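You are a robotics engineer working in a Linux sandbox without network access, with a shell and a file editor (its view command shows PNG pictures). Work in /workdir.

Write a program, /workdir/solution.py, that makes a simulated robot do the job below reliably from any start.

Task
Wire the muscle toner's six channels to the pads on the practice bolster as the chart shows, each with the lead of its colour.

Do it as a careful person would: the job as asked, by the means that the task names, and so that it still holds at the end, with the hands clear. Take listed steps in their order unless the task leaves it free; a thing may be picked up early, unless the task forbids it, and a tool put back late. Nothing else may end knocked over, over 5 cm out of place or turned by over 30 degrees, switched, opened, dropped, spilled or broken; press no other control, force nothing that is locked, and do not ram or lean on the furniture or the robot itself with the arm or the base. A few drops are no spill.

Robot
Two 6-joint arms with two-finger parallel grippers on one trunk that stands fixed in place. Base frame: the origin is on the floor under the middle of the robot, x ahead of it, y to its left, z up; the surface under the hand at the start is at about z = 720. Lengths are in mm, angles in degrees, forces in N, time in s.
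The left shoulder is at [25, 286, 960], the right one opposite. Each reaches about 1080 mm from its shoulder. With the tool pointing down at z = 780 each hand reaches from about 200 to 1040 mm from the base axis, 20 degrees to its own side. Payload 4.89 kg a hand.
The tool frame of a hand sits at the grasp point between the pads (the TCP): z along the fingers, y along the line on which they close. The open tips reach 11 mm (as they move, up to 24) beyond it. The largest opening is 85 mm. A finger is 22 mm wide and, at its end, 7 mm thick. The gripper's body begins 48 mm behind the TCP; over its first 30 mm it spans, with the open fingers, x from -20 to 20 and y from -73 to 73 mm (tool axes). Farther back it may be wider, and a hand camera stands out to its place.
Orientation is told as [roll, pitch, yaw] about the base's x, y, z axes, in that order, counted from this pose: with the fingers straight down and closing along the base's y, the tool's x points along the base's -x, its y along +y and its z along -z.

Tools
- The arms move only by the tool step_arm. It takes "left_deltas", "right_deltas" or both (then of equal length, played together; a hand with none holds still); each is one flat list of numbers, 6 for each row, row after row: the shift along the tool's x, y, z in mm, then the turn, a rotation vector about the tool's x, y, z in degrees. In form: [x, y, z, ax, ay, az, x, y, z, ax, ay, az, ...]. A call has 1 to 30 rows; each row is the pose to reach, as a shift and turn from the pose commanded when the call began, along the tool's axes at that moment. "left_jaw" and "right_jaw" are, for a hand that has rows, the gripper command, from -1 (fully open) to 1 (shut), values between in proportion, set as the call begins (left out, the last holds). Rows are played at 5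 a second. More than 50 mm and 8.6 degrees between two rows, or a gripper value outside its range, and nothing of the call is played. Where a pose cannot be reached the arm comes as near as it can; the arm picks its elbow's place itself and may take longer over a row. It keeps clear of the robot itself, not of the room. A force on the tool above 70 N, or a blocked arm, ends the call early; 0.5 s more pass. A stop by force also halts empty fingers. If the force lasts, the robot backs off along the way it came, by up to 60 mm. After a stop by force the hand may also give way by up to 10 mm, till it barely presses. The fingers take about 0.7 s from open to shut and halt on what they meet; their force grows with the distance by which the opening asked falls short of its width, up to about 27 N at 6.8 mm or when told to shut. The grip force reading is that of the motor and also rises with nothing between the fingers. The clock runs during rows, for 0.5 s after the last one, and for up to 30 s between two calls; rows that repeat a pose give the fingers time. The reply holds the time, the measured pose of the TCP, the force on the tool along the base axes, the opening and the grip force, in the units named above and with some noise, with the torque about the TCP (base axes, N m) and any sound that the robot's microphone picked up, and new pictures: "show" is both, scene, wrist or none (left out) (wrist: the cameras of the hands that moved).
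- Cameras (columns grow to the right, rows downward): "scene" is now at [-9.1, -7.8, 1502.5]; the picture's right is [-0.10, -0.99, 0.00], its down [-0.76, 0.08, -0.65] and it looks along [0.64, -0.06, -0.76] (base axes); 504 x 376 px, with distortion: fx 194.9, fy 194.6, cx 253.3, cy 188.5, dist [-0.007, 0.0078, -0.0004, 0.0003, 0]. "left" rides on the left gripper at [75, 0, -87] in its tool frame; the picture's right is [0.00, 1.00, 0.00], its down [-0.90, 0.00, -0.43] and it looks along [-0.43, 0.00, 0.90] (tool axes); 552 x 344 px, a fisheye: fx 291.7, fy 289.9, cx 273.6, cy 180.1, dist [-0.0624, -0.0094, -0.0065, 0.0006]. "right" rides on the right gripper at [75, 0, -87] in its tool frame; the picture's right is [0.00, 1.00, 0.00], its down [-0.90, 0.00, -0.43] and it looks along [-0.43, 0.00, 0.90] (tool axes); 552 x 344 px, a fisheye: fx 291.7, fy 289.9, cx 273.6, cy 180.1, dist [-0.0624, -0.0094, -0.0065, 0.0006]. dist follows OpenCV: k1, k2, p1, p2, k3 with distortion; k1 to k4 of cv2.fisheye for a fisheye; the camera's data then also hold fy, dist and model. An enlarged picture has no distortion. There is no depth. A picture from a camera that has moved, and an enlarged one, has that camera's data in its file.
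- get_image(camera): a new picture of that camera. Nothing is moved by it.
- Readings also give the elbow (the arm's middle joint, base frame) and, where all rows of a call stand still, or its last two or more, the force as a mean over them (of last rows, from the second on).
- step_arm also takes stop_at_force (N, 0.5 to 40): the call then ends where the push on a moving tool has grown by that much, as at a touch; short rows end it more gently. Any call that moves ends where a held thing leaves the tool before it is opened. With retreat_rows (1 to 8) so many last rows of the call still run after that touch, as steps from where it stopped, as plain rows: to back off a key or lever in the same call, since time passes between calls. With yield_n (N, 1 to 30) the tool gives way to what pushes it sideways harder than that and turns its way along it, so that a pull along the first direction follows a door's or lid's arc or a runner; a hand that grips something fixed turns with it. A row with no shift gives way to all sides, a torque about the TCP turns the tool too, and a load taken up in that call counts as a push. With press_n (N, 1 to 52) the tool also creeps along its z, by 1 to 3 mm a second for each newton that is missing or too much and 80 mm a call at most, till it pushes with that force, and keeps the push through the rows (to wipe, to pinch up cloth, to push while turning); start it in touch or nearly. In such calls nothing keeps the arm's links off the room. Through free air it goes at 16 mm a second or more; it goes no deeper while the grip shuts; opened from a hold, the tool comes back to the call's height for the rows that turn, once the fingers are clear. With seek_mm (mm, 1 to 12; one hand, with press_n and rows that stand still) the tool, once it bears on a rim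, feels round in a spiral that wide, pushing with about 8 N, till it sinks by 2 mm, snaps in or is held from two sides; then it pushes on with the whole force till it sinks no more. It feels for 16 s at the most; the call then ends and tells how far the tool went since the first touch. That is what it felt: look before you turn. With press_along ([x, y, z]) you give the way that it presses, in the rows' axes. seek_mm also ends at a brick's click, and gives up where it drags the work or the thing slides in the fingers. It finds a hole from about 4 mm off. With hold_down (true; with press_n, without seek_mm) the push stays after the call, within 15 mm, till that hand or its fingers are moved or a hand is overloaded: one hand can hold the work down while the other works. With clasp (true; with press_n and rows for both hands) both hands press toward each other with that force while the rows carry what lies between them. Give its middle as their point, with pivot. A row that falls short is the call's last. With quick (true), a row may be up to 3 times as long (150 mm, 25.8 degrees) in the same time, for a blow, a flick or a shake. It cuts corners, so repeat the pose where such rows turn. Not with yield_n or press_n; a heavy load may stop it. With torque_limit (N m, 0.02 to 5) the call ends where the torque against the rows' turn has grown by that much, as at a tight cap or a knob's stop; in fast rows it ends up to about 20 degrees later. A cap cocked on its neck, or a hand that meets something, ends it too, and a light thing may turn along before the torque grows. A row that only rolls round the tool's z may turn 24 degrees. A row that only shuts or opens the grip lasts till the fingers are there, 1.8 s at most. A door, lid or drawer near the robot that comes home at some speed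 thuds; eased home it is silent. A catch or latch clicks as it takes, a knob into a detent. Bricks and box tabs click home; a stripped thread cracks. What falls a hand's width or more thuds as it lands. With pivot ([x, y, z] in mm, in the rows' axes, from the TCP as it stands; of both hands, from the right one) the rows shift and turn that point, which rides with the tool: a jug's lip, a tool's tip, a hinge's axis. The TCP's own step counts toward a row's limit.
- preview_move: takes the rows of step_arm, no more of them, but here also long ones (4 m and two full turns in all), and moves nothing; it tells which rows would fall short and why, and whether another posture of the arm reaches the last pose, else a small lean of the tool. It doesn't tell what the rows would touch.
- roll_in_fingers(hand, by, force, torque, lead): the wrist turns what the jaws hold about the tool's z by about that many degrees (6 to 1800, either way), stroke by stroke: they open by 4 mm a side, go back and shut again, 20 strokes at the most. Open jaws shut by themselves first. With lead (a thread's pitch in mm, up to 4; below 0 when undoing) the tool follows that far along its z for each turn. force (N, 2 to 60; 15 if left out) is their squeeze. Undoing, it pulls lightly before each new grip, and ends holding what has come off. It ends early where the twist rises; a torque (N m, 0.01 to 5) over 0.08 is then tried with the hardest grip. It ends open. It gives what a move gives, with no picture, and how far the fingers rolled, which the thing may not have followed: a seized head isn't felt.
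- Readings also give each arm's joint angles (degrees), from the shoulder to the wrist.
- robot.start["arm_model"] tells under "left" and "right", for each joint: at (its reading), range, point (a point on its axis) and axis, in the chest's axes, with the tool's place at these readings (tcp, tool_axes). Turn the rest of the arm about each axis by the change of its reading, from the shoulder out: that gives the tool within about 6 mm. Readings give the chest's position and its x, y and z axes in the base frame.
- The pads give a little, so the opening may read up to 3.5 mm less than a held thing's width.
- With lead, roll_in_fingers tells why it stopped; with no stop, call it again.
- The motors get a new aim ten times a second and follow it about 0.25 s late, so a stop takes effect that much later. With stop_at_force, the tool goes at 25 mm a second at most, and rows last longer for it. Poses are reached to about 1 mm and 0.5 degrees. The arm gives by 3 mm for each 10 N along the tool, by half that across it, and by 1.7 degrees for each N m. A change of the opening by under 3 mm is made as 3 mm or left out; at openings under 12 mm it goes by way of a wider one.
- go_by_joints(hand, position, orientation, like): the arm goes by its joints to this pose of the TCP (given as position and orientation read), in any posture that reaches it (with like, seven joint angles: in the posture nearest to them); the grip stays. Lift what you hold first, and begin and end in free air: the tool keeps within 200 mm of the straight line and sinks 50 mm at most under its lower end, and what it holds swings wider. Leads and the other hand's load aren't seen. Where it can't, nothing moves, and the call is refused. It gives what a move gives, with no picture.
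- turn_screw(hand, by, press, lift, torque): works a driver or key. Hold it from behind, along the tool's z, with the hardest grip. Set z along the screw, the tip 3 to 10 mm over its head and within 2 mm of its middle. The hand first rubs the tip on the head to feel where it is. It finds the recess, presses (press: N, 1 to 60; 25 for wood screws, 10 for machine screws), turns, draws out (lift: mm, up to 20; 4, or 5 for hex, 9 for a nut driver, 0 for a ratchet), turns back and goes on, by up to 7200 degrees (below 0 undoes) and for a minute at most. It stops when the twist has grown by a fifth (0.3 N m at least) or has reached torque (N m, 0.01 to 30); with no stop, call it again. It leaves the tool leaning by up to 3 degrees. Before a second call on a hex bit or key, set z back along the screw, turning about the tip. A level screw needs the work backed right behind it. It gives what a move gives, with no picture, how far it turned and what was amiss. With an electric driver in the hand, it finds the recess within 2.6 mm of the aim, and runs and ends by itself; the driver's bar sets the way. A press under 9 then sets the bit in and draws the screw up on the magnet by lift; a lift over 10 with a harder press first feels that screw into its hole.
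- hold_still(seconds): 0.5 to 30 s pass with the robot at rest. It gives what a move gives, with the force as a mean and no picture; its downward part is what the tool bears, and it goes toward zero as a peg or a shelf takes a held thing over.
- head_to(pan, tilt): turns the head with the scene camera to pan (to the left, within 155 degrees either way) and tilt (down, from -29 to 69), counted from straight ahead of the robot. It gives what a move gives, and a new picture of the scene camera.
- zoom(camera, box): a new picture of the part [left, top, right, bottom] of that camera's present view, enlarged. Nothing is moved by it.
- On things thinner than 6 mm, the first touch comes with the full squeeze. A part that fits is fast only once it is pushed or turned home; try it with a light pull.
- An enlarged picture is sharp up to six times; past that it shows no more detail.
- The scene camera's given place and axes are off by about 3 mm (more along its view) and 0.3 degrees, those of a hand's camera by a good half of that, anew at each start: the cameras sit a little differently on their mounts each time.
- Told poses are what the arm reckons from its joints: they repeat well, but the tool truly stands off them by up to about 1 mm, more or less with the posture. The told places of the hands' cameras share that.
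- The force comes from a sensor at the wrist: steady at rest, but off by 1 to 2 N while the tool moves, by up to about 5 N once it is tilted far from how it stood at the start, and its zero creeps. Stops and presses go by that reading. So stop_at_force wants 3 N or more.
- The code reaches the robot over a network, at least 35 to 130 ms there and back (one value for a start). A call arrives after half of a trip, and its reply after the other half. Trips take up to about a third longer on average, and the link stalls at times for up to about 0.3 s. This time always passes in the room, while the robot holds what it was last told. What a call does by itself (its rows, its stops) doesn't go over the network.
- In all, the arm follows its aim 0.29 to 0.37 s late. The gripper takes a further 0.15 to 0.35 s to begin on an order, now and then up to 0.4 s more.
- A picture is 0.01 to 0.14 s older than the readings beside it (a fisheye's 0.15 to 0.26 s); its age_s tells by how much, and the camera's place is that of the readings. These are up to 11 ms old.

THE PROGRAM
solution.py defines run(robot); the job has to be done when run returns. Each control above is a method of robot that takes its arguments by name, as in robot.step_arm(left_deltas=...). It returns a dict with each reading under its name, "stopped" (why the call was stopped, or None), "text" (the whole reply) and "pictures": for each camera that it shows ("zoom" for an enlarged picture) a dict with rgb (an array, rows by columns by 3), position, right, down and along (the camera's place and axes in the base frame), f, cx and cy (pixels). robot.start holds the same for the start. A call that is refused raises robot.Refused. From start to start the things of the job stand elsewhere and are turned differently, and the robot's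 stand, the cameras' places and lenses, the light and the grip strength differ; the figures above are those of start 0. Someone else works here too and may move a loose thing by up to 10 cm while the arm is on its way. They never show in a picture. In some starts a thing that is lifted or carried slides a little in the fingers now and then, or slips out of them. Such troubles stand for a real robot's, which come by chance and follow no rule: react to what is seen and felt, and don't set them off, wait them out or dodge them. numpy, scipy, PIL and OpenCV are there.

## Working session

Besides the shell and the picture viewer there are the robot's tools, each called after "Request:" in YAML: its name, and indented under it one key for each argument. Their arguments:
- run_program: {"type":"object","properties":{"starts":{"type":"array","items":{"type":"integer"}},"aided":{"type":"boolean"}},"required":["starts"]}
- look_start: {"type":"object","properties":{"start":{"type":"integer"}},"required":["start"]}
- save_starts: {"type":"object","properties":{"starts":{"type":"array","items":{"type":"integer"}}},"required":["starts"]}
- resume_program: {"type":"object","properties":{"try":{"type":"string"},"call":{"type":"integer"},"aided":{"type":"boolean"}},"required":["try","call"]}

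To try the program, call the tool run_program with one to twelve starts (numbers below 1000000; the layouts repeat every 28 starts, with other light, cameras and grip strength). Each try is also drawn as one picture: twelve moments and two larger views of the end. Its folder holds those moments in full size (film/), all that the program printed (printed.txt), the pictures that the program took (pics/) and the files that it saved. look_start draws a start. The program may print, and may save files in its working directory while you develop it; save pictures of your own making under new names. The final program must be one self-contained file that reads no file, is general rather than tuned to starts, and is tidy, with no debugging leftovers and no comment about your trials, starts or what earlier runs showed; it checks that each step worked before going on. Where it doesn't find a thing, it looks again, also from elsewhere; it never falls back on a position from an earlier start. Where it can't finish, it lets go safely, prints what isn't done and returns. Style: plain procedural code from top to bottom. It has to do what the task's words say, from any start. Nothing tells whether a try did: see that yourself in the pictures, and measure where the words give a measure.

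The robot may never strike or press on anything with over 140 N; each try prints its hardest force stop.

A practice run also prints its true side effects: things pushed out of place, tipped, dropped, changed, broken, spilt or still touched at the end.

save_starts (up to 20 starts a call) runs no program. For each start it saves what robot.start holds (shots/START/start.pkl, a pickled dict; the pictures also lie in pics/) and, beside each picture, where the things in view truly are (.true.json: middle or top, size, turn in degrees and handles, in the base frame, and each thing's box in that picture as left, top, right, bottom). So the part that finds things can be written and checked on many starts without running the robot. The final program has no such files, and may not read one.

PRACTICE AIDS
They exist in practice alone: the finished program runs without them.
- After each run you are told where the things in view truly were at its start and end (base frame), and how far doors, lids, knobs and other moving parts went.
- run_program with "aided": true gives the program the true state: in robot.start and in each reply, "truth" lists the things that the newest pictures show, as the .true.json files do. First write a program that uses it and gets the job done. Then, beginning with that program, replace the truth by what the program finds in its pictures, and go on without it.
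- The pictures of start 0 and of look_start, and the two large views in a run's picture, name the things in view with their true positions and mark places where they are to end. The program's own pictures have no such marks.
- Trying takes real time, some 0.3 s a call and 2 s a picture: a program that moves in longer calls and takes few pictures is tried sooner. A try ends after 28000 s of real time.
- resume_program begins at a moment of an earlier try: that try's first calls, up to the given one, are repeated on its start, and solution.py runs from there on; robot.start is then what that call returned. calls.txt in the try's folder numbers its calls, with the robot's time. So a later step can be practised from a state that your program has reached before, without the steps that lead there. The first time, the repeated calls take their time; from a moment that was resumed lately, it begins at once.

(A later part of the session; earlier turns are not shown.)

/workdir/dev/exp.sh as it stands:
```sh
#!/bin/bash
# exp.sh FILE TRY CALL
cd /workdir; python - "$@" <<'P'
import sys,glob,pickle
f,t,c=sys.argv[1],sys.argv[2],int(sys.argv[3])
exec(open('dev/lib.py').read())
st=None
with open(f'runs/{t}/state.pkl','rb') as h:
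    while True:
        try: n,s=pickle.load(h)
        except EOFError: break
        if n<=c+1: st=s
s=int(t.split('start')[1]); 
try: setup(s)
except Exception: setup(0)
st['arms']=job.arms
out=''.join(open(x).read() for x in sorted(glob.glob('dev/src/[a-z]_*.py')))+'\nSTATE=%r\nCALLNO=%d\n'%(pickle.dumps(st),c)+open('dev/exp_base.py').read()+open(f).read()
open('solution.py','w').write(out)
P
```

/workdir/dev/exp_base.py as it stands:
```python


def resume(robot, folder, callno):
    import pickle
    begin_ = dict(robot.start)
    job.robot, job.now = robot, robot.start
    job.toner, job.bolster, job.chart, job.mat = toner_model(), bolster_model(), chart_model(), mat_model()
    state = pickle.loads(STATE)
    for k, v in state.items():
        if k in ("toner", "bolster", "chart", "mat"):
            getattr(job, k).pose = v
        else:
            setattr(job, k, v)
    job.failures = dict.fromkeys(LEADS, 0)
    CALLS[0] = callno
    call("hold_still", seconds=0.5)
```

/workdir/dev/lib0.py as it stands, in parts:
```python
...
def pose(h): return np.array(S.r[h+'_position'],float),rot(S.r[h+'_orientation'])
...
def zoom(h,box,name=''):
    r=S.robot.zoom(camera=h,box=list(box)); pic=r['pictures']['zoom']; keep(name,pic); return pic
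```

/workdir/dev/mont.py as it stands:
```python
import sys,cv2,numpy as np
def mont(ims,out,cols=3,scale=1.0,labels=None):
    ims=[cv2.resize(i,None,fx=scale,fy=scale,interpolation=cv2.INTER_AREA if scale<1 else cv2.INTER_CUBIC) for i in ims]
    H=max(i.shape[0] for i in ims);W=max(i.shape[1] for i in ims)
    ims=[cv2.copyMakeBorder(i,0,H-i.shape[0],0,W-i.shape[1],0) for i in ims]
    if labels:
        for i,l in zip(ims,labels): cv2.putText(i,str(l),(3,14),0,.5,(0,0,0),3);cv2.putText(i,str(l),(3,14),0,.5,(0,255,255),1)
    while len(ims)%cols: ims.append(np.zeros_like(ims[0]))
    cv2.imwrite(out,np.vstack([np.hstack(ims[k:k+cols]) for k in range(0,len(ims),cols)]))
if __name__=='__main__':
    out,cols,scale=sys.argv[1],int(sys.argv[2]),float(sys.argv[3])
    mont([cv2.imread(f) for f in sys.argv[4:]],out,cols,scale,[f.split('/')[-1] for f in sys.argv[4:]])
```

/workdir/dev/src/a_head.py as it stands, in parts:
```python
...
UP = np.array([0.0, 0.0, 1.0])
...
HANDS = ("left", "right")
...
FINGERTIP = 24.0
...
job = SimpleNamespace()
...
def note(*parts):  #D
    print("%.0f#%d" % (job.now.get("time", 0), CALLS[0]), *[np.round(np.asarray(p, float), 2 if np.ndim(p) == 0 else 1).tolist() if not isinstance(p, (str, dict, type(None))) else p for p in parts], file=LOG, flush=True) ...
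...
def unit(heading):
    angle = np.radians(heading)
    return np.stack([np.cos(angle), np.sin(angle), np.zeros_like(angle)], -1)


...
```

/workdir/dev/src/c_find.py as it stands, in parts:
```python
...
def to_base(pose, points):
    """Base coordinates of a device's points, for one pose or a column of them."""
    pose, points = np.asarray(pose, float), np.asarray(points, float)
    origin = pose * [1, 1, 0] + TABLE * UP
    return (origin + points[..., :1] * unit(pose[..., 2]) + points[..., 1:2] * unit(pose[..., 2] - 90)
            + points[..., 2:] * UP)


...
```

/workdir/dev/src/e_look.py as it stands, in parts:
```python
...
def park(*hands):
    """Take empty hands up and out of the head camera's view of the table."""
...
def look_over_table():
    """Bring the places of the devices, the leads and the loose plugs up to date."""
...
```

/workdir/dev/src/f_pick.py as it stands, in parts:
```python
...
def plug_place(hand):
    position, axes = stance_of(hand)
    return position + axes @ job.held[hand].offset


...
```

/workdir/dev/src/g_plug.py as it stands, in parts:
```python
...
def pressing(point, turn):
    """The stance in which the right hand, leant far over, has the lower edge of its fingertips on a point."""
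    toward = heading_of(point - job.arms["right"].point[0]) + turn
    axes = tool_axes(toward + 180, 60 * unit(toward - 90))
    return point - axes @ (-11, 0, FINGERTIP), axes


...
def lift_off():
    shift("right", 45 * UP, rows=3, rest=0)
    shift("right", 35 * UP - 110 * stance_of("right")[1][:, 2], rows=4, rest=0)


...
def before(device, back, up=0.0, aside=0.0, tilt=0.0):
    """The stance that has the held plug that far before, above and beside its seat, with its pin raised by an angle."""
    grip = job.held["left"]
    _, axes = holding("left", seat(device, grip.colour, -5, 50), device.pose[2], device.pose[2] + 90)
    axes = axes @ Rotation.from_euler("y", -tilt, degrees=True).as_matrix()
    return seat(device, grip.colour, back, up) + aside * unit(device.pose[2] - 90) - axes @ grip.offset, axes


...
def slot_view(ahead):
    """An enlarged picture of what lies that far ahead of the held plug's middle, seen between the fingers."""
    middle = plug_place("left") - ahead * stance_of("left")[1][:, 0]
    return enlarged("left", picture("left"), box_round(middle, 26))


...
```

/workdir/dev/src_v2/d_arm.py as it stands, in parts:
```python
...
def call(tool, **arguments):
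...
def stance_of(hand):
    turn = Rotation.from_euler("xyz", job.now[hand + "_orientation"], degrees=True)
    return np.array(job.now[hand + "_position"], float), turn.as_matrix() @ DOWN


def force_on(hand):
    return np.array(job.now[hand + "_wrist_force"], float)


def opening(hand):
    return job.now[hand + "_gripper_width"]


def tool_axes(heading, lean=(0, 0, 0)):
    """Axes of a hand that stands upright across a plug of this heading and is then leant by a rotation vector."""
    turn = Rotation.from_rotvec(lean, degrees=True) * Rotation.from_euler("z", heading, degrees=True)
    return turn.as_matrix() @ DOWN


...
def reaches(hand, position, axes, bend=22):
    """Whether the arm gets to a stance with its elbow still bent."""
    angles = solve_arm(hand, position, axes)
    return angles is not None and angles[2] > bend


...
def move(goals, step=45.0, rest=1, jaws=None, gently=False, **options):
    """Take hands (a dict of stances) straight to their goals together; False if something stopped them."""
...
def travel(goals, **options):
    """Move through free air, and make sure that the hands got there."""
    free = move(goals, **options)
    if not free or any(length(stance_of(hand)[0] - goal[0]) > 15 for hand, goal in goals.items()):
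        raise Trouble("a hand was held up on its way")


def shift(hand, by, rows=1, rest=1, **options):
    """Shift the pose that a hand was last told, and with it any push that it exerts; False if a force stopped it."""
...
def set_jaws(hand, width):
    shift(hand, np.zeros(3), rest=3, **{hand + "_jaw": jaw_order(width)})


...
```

```bash
cd /workdir; cat > dev/e11.py <<'P'
def hold2(spot, slant, toward):
    for du in range(0, 40, 4):
        ok = [pressing(to_base(job.toner.pose, np.add(spot, (0, du, 0))), t) for t in (20, 8)]
        ok = [s for s in ok if reaches("right", *s, 15)]
        if ok: break
    position, axes = ok[0]
    travel({"right": (position + 50 * UP - 110 * axes[:, 2], axes)}, jaws={"right": 10}, rest=0)
    travel({"right": (position + 15 * UP, axes)}, step=25)
    shift("right", -28 * UP, rows=6, rest=0, stop_at_force=5)
    way = -UP * np.cos(np.radians(slant)) + np.sin(np.radians(slant)) * unit(job.toner.pose[2] + toward)
    for share in (0.6, 1.0):
        shift("right", np.zeros(3), rest=6, press_n=share * 52, press_along=(way @ axes).tolist(), hold_down=True)
    note("HOLD", spot, du, slant, toward, "F", force_on("right") @ np.array([unit(job.toner.pose[2]), unit(job.toner.pose[2] - 90), UP]).T, stance_of("right")[0] - position)

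def probe():
    h = job.toner.pose[2]; inward = unit(h)
    axes = tool_axes(h, 40 * unit(h - 60))
    tip = to_base(job.toner.pose, (-45, -107.5, 30))
    travel({"left": (tip - FINGERTIP * axes[:, 2] + 90 * UP, axes)}, jaws={"left": 0})
    travel({"left": (tip - FINGERTIP * axes[:, 2], axes)}, step=20)
    shift("left", 70 * inward, rows=14, rest=0, stop_at_force=4)
    p0 = stance_of("left")[0]; out = []
    for i in range(16):
        shift("left", 2.5 * inward)
        f, d = -force_on("left") @ inward, (stance_of("left")[0] - p0) @ inward
        out.append("%.0f/%.1f" % (f, d))
        if d > 7 or f > 48: break
    note("PROBE", *out, "Fr", force_on("right") @ np.array([unit(job.toner.pose[2]), unit(job.toner.pose[2] - 90), UP]).T)
    shift("left", -40 * inward, rows=3)

def run(robot):
    resume(robot, "", CALLNO)
    for spot, slant, toward in (((65, 118, 93), 0, 0), ((65, 118, 93), 28, 90), ((120, 118, 93), 0, 0), ((120, 118, 93), 25, 90), ((25, 110, 93), 0, 0)):
        try:
            hold2(spot, slant, toward)
            probe()
            lift_off()
        except Trouble as t:
            note("TROUBLE", str(t))
        park(*HANDS); look_over_table()
    probe()
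    park(*HANDS); look_over_table()
P
dev/exp.sh dev/e11.py 035_start12 12
```

```text
(no output)
```

Request:
resume_program:
  try: "035_start12"
  call: 12

```text
start 12: the program ran to its end; ended at 292 s after 145 calls; force stops 0; side effects: none; picture: runs/036_start12/film.png
truly, at the start (base frame, mm): red toner lead middle [779.0, -328.0, 722.0]; red toner plug middle [640.0, -184.0, 726.0], turned 46.0 degrees; red toner plug middle [668.0, -240.0, 726.0], turned 51.0 degrees; blue toner lead middle [673.0, -284.0, 723.0]; blue toner plug middle [528.0, -148.0, 726.0], turned 48.0 degrees; blue toner plug middle [557.0, -200.0, 726.0], turned 46.0 degrees; yellow toner lead middle [902.0, -233.0, 722.0]; yellow toner plug middle [721.0, -143.0, 726.0], turned 66.0 degrees; yellow toner plug middle [768.0, -186.0, 726.0], turned 66.0 degrees; green toner lead middle [607.0, -230.0, 726.0]; green toner plug middle [510.0, -70.0, 726.0], turned 65.0 degrees; green toner plug middle [556.0, -115.0, 726.0], turned 66.0 degrees; purple toner lead middle [791.0, -242.0, 722.0]; purple toner plug middle [644.0, -104.0, 726.0], turned 49.0 degrees; purple toner plug middle [676.0, -159.0, 726.0], turned 49.0 degrees; orange toner lead middle [734.0, -316.0, 726.0]
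truly, at the end (base frame, mm): red toner lead middle [779.0, -328.0, 722.0]; red toner plug middle [640.0, -184.0, 726.0], turned 46.0 degrees; red toner plug middle [668.0, -240.0, 726.0], turned 51.0 degrees; blue toner lead middle [673.0, -284.0, 723.0]; blue toner plug middle [528.0, -148.0, 726.0], turned 48.0 degrees; blue toner plug middle [557.0, -200.0, 726.0], turned 46.0 degrees; yellow toner lead middle [901.0, -233.0, 722.0]; yellow toner plug middle [721.0, -143.0, 726.0], turned 66.0 degrees; yellow toner plug middle [768.0, -186.0, 726.0], turned 66.0 degrees; green toner lead middle [607.0, -230.0, 726.0]; green toner plug middle [510.0, -70.0, 726.0], turned 65.0 degrees; green toner plug middle [556.0, -115.0, 726.0], turned 66.0 degrees; purple toner lead middle [791.0, -242.0, 722.0]; purple toner plug middle [644.0, -104.0, 726.0], turned 49.0 degrees; purple toner plug middle [676.0, -159.0, 726.0], turned 49.0 degrees; orange toner lead middle [734.0, -316.0, 726.0]
```

```bash
cd /workdir; grep "HOLD\|PROBE\|TROUBLE\|fit toner" runs/036_start12/log.txt | cut -c1-200
```

```text
33#18 HOLD [65.0, 118.0, 93.0] 0.0 0.0 0.0 F [-4.0, 17.8, 52.1] [1.1, -1.5, 0.3]
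51#28 PROBE 5/0.1 13/0.1 16/2.0 18/3.4 21/4.7 21/6.6 16/10.8 Fr [-2.0, 3.1, 52.1]
63#39 fit toner [976.4, 349.2, -48.2] by [7.2, -0.9, -2.5] score 0.39
84#44 HOLD [65.0, 118.0, 93.0] 0.0 28.0 90.0 F [-0.9, 19.8, 32.5] [9.7, 8.3, 0.6]
100#53 PROBE 5/0.1 12/0.1 14/2.4 19/2.5 16/6.0 20/7.1 Fr [-0.4, -0.9, 33.5]
112#64 fit toner [981.1, 348.2, -50.0] by [4.7, -0.9, -1.8] score 0.37
134#69 HOLD [120.0, 118.0, 93.0] 0.0 0.0 0.0 F [-4.8, 25.5, 52.1] [-1.6, 0.7, 0.1]
151#78 PROBE 4/0.0 10/0.0 18/0.1 16/3.0 18/4.7 18/7.1 Fr [-2.3, 6.9, 50.8]
162#89 fit toner [986.7, 348.2, -51.7] by [5.6, 0.0, -1.8] score 0.35
182#94 HOLD [120.0, 118.0, 93.0] 0.0 25.0 90.0 F [-1.8, 14.6, 23.7] [5.9, 2.9, 0.6]
199#104 PROBE 2/-0.1 9/-0.0 14/0.1 13/3.1 14/5.6 15/6.9 16/9.3 Fr [-1.7, 2.8, 27.0]
212#115 fit toner [994.2, 347.3, -54.1] by [7.5, -0.9, -2.4] score 0.32
234#120 HOLD [25.0, 110.0, 93.0] 8.0 0.0 0.0 F [0.5, 24.7, 52.2] [0.6, 0.7, 0.3]
250#129 PROBE 8/0.1 12/0.2 14/1.9 19/1.9 18/5.0 17/8.0 Fr [-0.7, 0.5, 50.8]
263#140 fit toner [998.6, 345.1, -56.0] by [4.4, -2.2, -1.9] score 0.3
285#148 PROBE 2/1.6 9/1.6 10/2.8 9/5.9 10/7.9 Fr [-1.5, 0.3, -0.2]
291#157 fit toner [1003.9, 343.6, -58.0] by [5.3, -1.6, -2.0] score 0.28
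```

```bash
cd /workdir; cat > dev/e12.py <<'P'
def rd(tag):
    grip, h = job.held["left"], job.toner.pose[2]
    f = force_on("left") - grip.load; d = plug_place("left") - job.p0
    note("RD", tag, "F %.0f,%.0f,%.0f" % (-f @ unit(h), f @ unit(h - 90), f[2]), "d %.1f,%.1f,%.1f" % (d @ unit(h), d @ unit(h - 90), d[2]), "w", opening("left"), "snap", job.snapped, np.array(job.now["left_moment"]) * 10)
    return -f @ unit(h)

def step(force):
    grip, inward = job.held["left"], unit(job.toner.pose[2])
    felt = force_on("left") - grip.load; push = -felt @ inward
    return np.clip((force - push) / 3, -3, 2.5) * inward + 0.15 * (felt + push * inward)

def twist(by, angles):
    axes = stance_of("left")[1]
    rows = [np.r_[by @ axes, a * unit(job.toner.pose[2]) @ axes] for a in angles]
    call("step_arm", left_deltas=np.ravel(rows).tolist(), pivot=job.held["left"].offset.tolist())

def run(robot):
    resume(robot, "", CALLNO)
    job.p0 = plug_place("left"); rd("start")
    for force in (8, 12, 12, 15, 15, 18, 18, 21, 21, 24):
        twist(step(force), [3, 6, 3, 0, -3, -6, -3, 0, 0]); rd("twist %d" % force)
        if job.snapped or (plug_place("left") - job.p0) @ unit(job.toner.pose[2]) > 7: break
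    slot_view(10)
P
dev/exp.sh dev/e12.py 035_start17 149
```

```text
(no output)
```

Request:
resume_program:
  try: "035_start17"
  call: 149

```text
start 17: the program ran to its end; ended at 307 s after 8 calls; force stops 0; side effects: toner is still touched; toner red lead a is still touched; picture: runs/037_start17/film.png
truly, at the start (base frame, mm): red toner lead middle [752.0, -369.0, 722.0]; red toner plug middle [617.0, -220.0, 726.0], turned 45.0 degrees; red toner plug middle [645.0, -277.0, 726.0], turned 45.0 degrees; blue toner lead middle [724.0, -469.0, 722.0]; blue toner plug middle [587.0, -321.0, 726.0], turned 46.0 degrees; blue toner plug middle [615.0, -379.0, 726.0], turned 45.0 degrees; yellow toner lead middle [817.0, -321.0, 723.0]; yellow toner plug middle [682.0, -168.0, 726.0], turned 46.0 degrees; yellow toner plug middle [712.0, -229.0, 726.0], turned 51.0 degrees; green toner lead middle [546.0, -378.0, 719.0]; green toner plug middle [513.0, -180.0, 726.0], turned 11.0 degrees; green toner plug middle [504.0, -243.0, 726.0], turned 11.0 degrees; purple toner lead middle [783.0, -333.0, 723.0]; purple toner plug middle [646.0, -190.0, 726.0], turned 47.0 degrees; purple toner plug middle [670.0, -242.0, 726.0], turned 48.0 degrees; orange toner lead middle [723.0, -399.0, 722.0]
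truly, at the end (base frame, mm): red toner lead middle [801.0, 244.0, 748.0]; red toner plug middle [1040.0, 357.0, 756.0], turned -138.0 degrees; blue toner lead middle [724.0, -469.0, 722.0]; yellow toner lead middle [817.0, -321.0, 723.0]; green toner lead middle [757.0, 239.0, 735.0]; green toner plug middle [945.0, 271.0, 756.0], turned -139.0 degrees; purple toner lead middle [783.0, -333.0, 723.0]; orange toner lead middle [723.0, -399.0, 722.0]; muscle toner middle [1019.0, 219.0, 767.0], turned -139.0 degrees; purple face towel middle [1256.0, 337.0, 743.0], its own corners [[1259.0, 443.0, 728.0], [1144.0, 336.0, 739.0], [1250.0, 241.0, 753.0], [1307.0, 365.0, 763.0]], 29% lying open; white towel dish middle [1255.0, 336.0, 740.0], turned -135.0 degrees; practice bolster middle [725.0, 58.0, 754.0], turned -137.0 degrees; lead chart middle [1038.0, -124.0, 853.0], turned -144.0 degrees
```

```bash
cd /workdir; cat runs/037_start17/log.txt | cut -c1-160
```

```text
295#150 RD start F 0,-2,-0 d 0.0,0.0,0.0 w 12.4 snap 0.0 [-0.3, -1.0, 0.5]
297#151 RD twist 8 F 8,2,-0 d 0.5,-0.6,-0.5 w 12.4 snap 0.0 [0.4, 0.9, 0.1]
300#152 RD twist 12 F 9,0,-0 d 1.1,-0.5,-0.6 w 12.4 snap 0.0 [0.9, 1.1, 0.8]
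302#153 RD twist 12 F 6,-1,-0 d 2.8,-1.5,-0.7 w 12.4 snap 0.0 [1.4, -0.4, 1.4]
305#154 RD twist 15 F 7,-3,0 d 4.3,-2.3,-0.7 w 12.0 snap 0.0 [-0.5, -1.2, 0.0]
307#155 RD twist 15 F 10,-5,0 d 7.9,-3.6,-1.2 w 12.0 snap 0.0 [-6.9, -0.8, -4.0]
```

```bash
cd /workdir; ls runs/037_start17/pics | tail -3; python - <<'P'
import cv2,glob,sys
sys.path.insert(0,'dev')
from mont import mont
F=sorted(glob.glob('runs/037_start17/pics/*.png'))[-2:]
mont([cv2.imread(f) for f in F],'v/a.png',2,1.2)
P
```

```text
189_left.png
190_zoom.json
190_zoom.png
```

View /workdir/v/a.png

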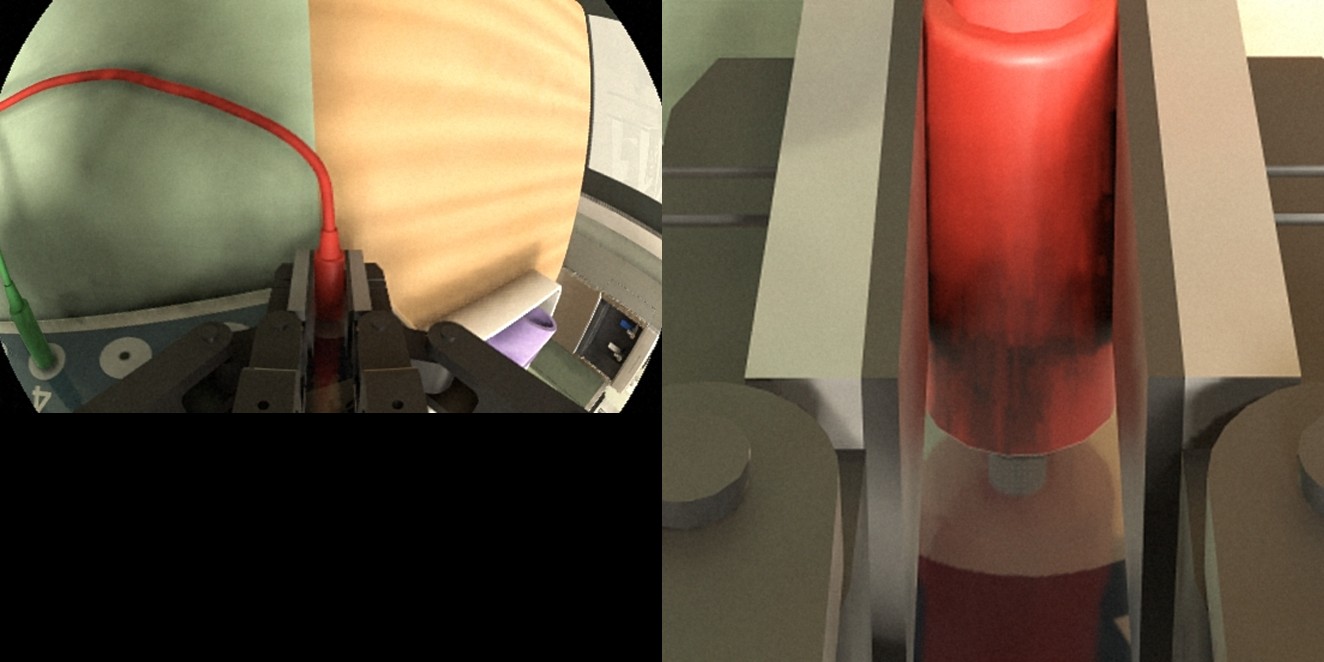

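```bash
cd /workdir; python - <<'P'
s=open('dev/e12.py').read()
s=s[:s.index('def run')]+'''
def behind(along, deep, width):
    grip, axes = job.held["left"], before(job.toner, 0)[1]
    grip.offset = np.array([along, grip.offset[1], deep])
    set_jaws("left", 18)
    move({"left": (job.p0 - axes @ grip.offset, axes)}, step=10, rest=2)
    grip.load = force_on("left")
    set_jaws("left", width)

def run(robot):
    resume(robot, "", CALLNO)
    job.p0 = plug_place("left"); rd("start")
    behind(-31, 13, 5); rd("behind"); slot_view(0)
    for i in range(14):
        shift("left", step(40)); f = rd("push")
        if job.snapped or (plug_place("left") - job.p0) @ unit(job.toner.pose[2]) > 16: break
    slot_view(0)
'''
open('dev/e13.py','w').write(s)
P
dev/exp.sh dev/e13.py 035_start17 149
```

```text
(no output)
```

Request:
resume_program:
  try: "035_start17"
  call: 149

```text
start 17: the program ran to its end; ended at 305 s after 12 calls; force stops 0; side effects: toner is still touched; toner red lead a is still touched; toner red lead is still touched; picture: runs/038_start17/film.png
truly, at the start (base frame, mm): red toner lead middle [752.0, -369.0, 722.0]; red toner plug middle [617.0, -220.0, 726.0], turned 45.0 degrees; red toner plug middle [645.0, -277.0, 726.0], turned 45.0 degrees; blue toner lead middle [724.0, -469.0, 722.0]; blue toner plug middle [587.0, -321.0, 726.0], turned 46.0 degrees; blue toner plug middle [615.0, -379.0, 726.0], turned 45.0 degrees; yellow toner lead middle [817.0, -321.0, 723.0]; yellow toner plug middle [682.0, -168.0, 726.0], turned 46.0 degrees; yellow toner plug middle [712.0, -229.0, 726.0], turned 51.0 degrees; green toner lead middle [546.0, -378.0, 719.0]; green toner plug middle [513.0, -180.0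, 726.0], turned 11.0 degrees; green toner plug middle [504.0, -243.0, 726.0], turned 11.0 degrees; purple toner lead middle [783.0, -333.0, 723.0]; purple toner plug middle [646.0, -190.0, 726.0], turned 47.0 degrees; purple toner plug middle [670.0, -242.0, 726.0], turned 48.0 degrees; orange toner lead middle [723.0, -399.0, 722.0]
truly, at the end (base frame, mm): red toner lead middle [799.0, 244.0, 749.0]; red toner plug middle [1036.0, 358.0, 757.0], turned -138.0 degrees; blue toner lead middle [724.0, -469.0, 722.0]; yellow toner lead middle [817.0, -321.0, 723.0]; green toner lead middle [756.0, 239.0, 735.0]; green toner plug middle [941.0, 271.0, 756.0], turned -138.0 degrees; purple toner lead middle [783.0, -333.0, 723.0]; orange toner lead middle [723.0, -399.0, 722.0]; muscle toner middle [1016.0, 221.0, 767.0], turned -138.0 degrees; purple face towel middle [1256.0, 337.0, 743.0], its own corners [[1259.0, 443.0, 728.0], [1144.0, 336.0, 739.0], [1250.0, 241.0, 753.0], [1307.0, 365.0, 763.0]], 29% lying open; white towel dish middle [1255.0, 336.0, 740.0], turned -135.0 degrees; practice bolster middle [725.0, 58.0, 754.0], turned -137.0 degrees; lead chart middle [1038.0, -124.0, 853.0], turned -144.0 degrees
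```

```bash
cd /workdir; grep RD runs/038_start17/log.txt | cut -c1-160; python - <<'P'
import cv2,glob,sys
sys.path.insert(0,'dev')
from mont import mont
F=sorted(glob.glob('runs/038_start17/pics/*zoom.png'))[-2:]
mont([cv2.imread(f) for f in F],'v/a.png',2,0.8)
P
```

```text
295#150 RD start F 0,-2,-0 d 0.0,0.0,0.0 w 12.4 snap 0.0 [-0.3, -1.0, 0.5]
300#153 RD behind F 3,1,-0 d -0.4,-0.3,0.2 w 6.8 snap 0.0 [0.2, -0.8, -0.4]
302#156 RD push F 9,2,0 d -0.4,-0.9,-0.1 w 6.8 snap 0.0 [0.4, -0.1, -0.2]
303#157 RD push F 15,1,1 d -0.0,-0.9,-0.3 w 6.8 snap 0.0 [1.2, -0.2, 0.3]
304#158 RD push F 20,1,1 d 0.7,-1.3,-0.5 w 6.8 snap 0.0 [1.0, 0.2, 0.2]
305#159 RD push F 17,-0,0 d 4.1,-1.6,-0.9 w 6.8 snap 1.0 [0.8, -0.2, 1.0]
```

View /workdir/v/a.png

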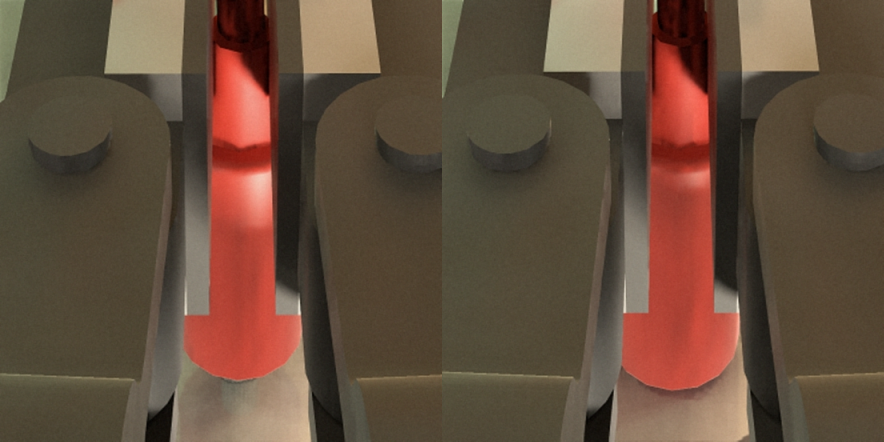

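```bash
cd /workdir; python - <<'P'
s=open('dev/e13.py').read()
s=s[:s.index('def run')]+'''
def tap(run_up, over):
    inward = unit(job.toner.pose[2]) @ stance_of("left")[1]
    rows = [np.r_[a * inward, 0, 0, 0] for a in (-run_up, -run_up, over, over, 0, 0)]
    call("step_arm", left_deltas=np.ravel(rows).tolist())

def run(robot):
    resume(robot, "", CALLNO)
    job.p0 = plug_place("left"); rd("start")
    lift_off()
    behind(-31, 13, 9.5); rd("behind"); slot_view(0)
    for i in range(6):
        shift("left", step(8)); f = rd("push")
        if f > 4: break
    for run_up, over in ((12, 9), (20, 10), (26, 12)):
        tap(run_up, over); rd("tap"); slot_view(0)
        if job.snapped: break
        for i in range(5):
            shift("left", step(8)); f = rd("push")
            if f > 4: break
'''
open('dev/e14.py','w').write(s)
P
dev/exp.sh dev/e14.py 035_start17 149
```

```text
(no output)
```

Request:
resume_program:
  try: "035_start17"
  call: 149

```text
start 17: the program ran to its end; ended at 317 s after 23 calls; force stops 0; side effects: toner red lead a is still touched; picture: runs/039_start17/film.png
truly, at the start (base frame, mm): red toner lead middle [752.0, -369.0, 722.0]; red toner plug middle [617.0, -220.0, 726.0], turned 45.0 degrees; red toner plug middle [645.0, -277.0, 726.0], turned 45.0 degrees; blue toner lead middle [724.0, -469.0, 722.0]; blue toner plug middle [587.0, -321.0, 726.0], turned 46.0 degrees; blue toner plug middle [615.0, -379.0, 726.0], turned 45.0 degrees; yellow toner lead middle [817.0, -321.0, 723.0]; yellow toner plug middle [682.0, -168.0, 726.0], turned 46.0 degrees; yellow toner plug middle [712.0, -229.0, 726.0], turned 51.0 degrees; green toner lead middle [546.0, -378.0, 719.0]; green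 toner plug middle [513.0, -180.0, 726.0], turned 11.0 degrees; green toner plug middle [504.0, -243.0, 726.0], turned 11.0 degrees; purple toner lead middle [783.0, -333.0, 723.0]; purple toner plug middle [646.0, -190.0, 726.0], turned 47.0 degrees; purple toner plug middle [670.0, -242.0, 726.0], turned 48.0 degrees; orange toner lead middle [723.0, -399.0, 722.0]
truly, at the end (base frame, mm): red toner lead middle [808.0, 255.0, 741.0]; red toner plug middle [1046.0, 352.0, 756.0], turned -138.0 degrees; green toner lead middle [758.0, 238.0, 735.0]; green toner plug middle [947.0, 270.0, 756.0], turned -140.0 degrees; green toner plug middle [739.0, 143.0, 776.0], turned -137.0 degrees; muscle toner middle [1020.0, 216.0, 767.0], turned -140.0 degrees; purple face towel middle [1256.0, 337.0, 743.0], its own corners [[1259.0, 443.0, 728.0], [1144.0, 336.0, 739.0], [1250.0, 241.0, 753.0], [1307.0, 365.0, 763.0]], 29% lying open; white towel dish middle [1255.0, 336.0, 740.0], turned -135.0 degrees; practice bolster middle [725.0, 58.0, 754.0], turned -137.0 degrees; lead chart middle [1038.0, -124.0, 853.0], turned -144.0 degrees
```

```bash
cd /workdir; grep RD runs/039_start17/log.txt | cut -c1-160; python - <<'P'
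import cv2,glob,sys
sys.path.insert(0,'dev')
from mont import mont
F=sorted(glob.glob('runs/039_start17/pics/*zoom.png'))[-4:]
mont([cv2.imread(f) for f in F],'v/a.png',4,0.6)
P
```

```text
295#150 RD start F 1,-2,-1 d 0.0,0.0,0.0 w 12.4 snap 0.0 [-0.4, -1.5, 0.2]
304#155 RD behind F -0,0,0 d 0.7,-0.8,-2.0 w 9.6 snap 0.0 [0.5, -1.1, 0.0]
306#158 RD push F 0,-0,-0 d 3.5,-0.5,-2.4 w 9.6 snap 0.0 [-0.1, -1.1, 0.0]
307#159 RD push F 5,-1,-0 d 4.1,-0.7,-2.4 w 9.6 snap 0.0 [0.0, -1.3, 0.2]
308#160 RD tap F -0,-0,0 d 5.4,-0.0,-1.8 w 9.6 snap 0.0 [0.0, -0.7, -0.1]
310#163 RD push F 1,-0,0 d 8.6,-0.2,-2.6 w 9.6 snap 0.0 [-0.2, -1.1, -0.1]
311#164 RD push F 6,1,0 d 8.9,-1.8,-2.2 w 9.2 snap 0.0 [0.1, -1.0, 0.2]
313#165 RD tap F -1,-3,1 d 11.4,-0.9,-1.6 w 10.0 snap 0.0 [0.4, -0.9, 0.2]
314#168 RD push F 2,-2,1 d 13.1,-1.7,-2.1 w 9.6 snap 0.0 [0.2, -1.1, -0.1]
315#169 RD push F 5,-2,1 d 14.3,-1.7,-1.9 w 9.6 snap 0.0 [-0.5, -0.9, 0.0]
317#170 RD tap F -1,-3,1 d 15.9,-1.9,-1.4 w 9.6 snap 1.0 [-0.3, -1.1, 0.0]
```

View /workdir/v/a.png

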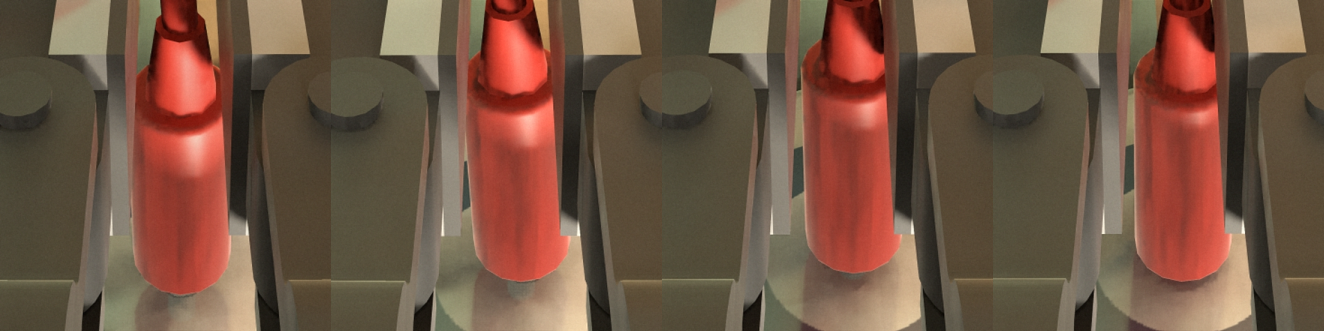

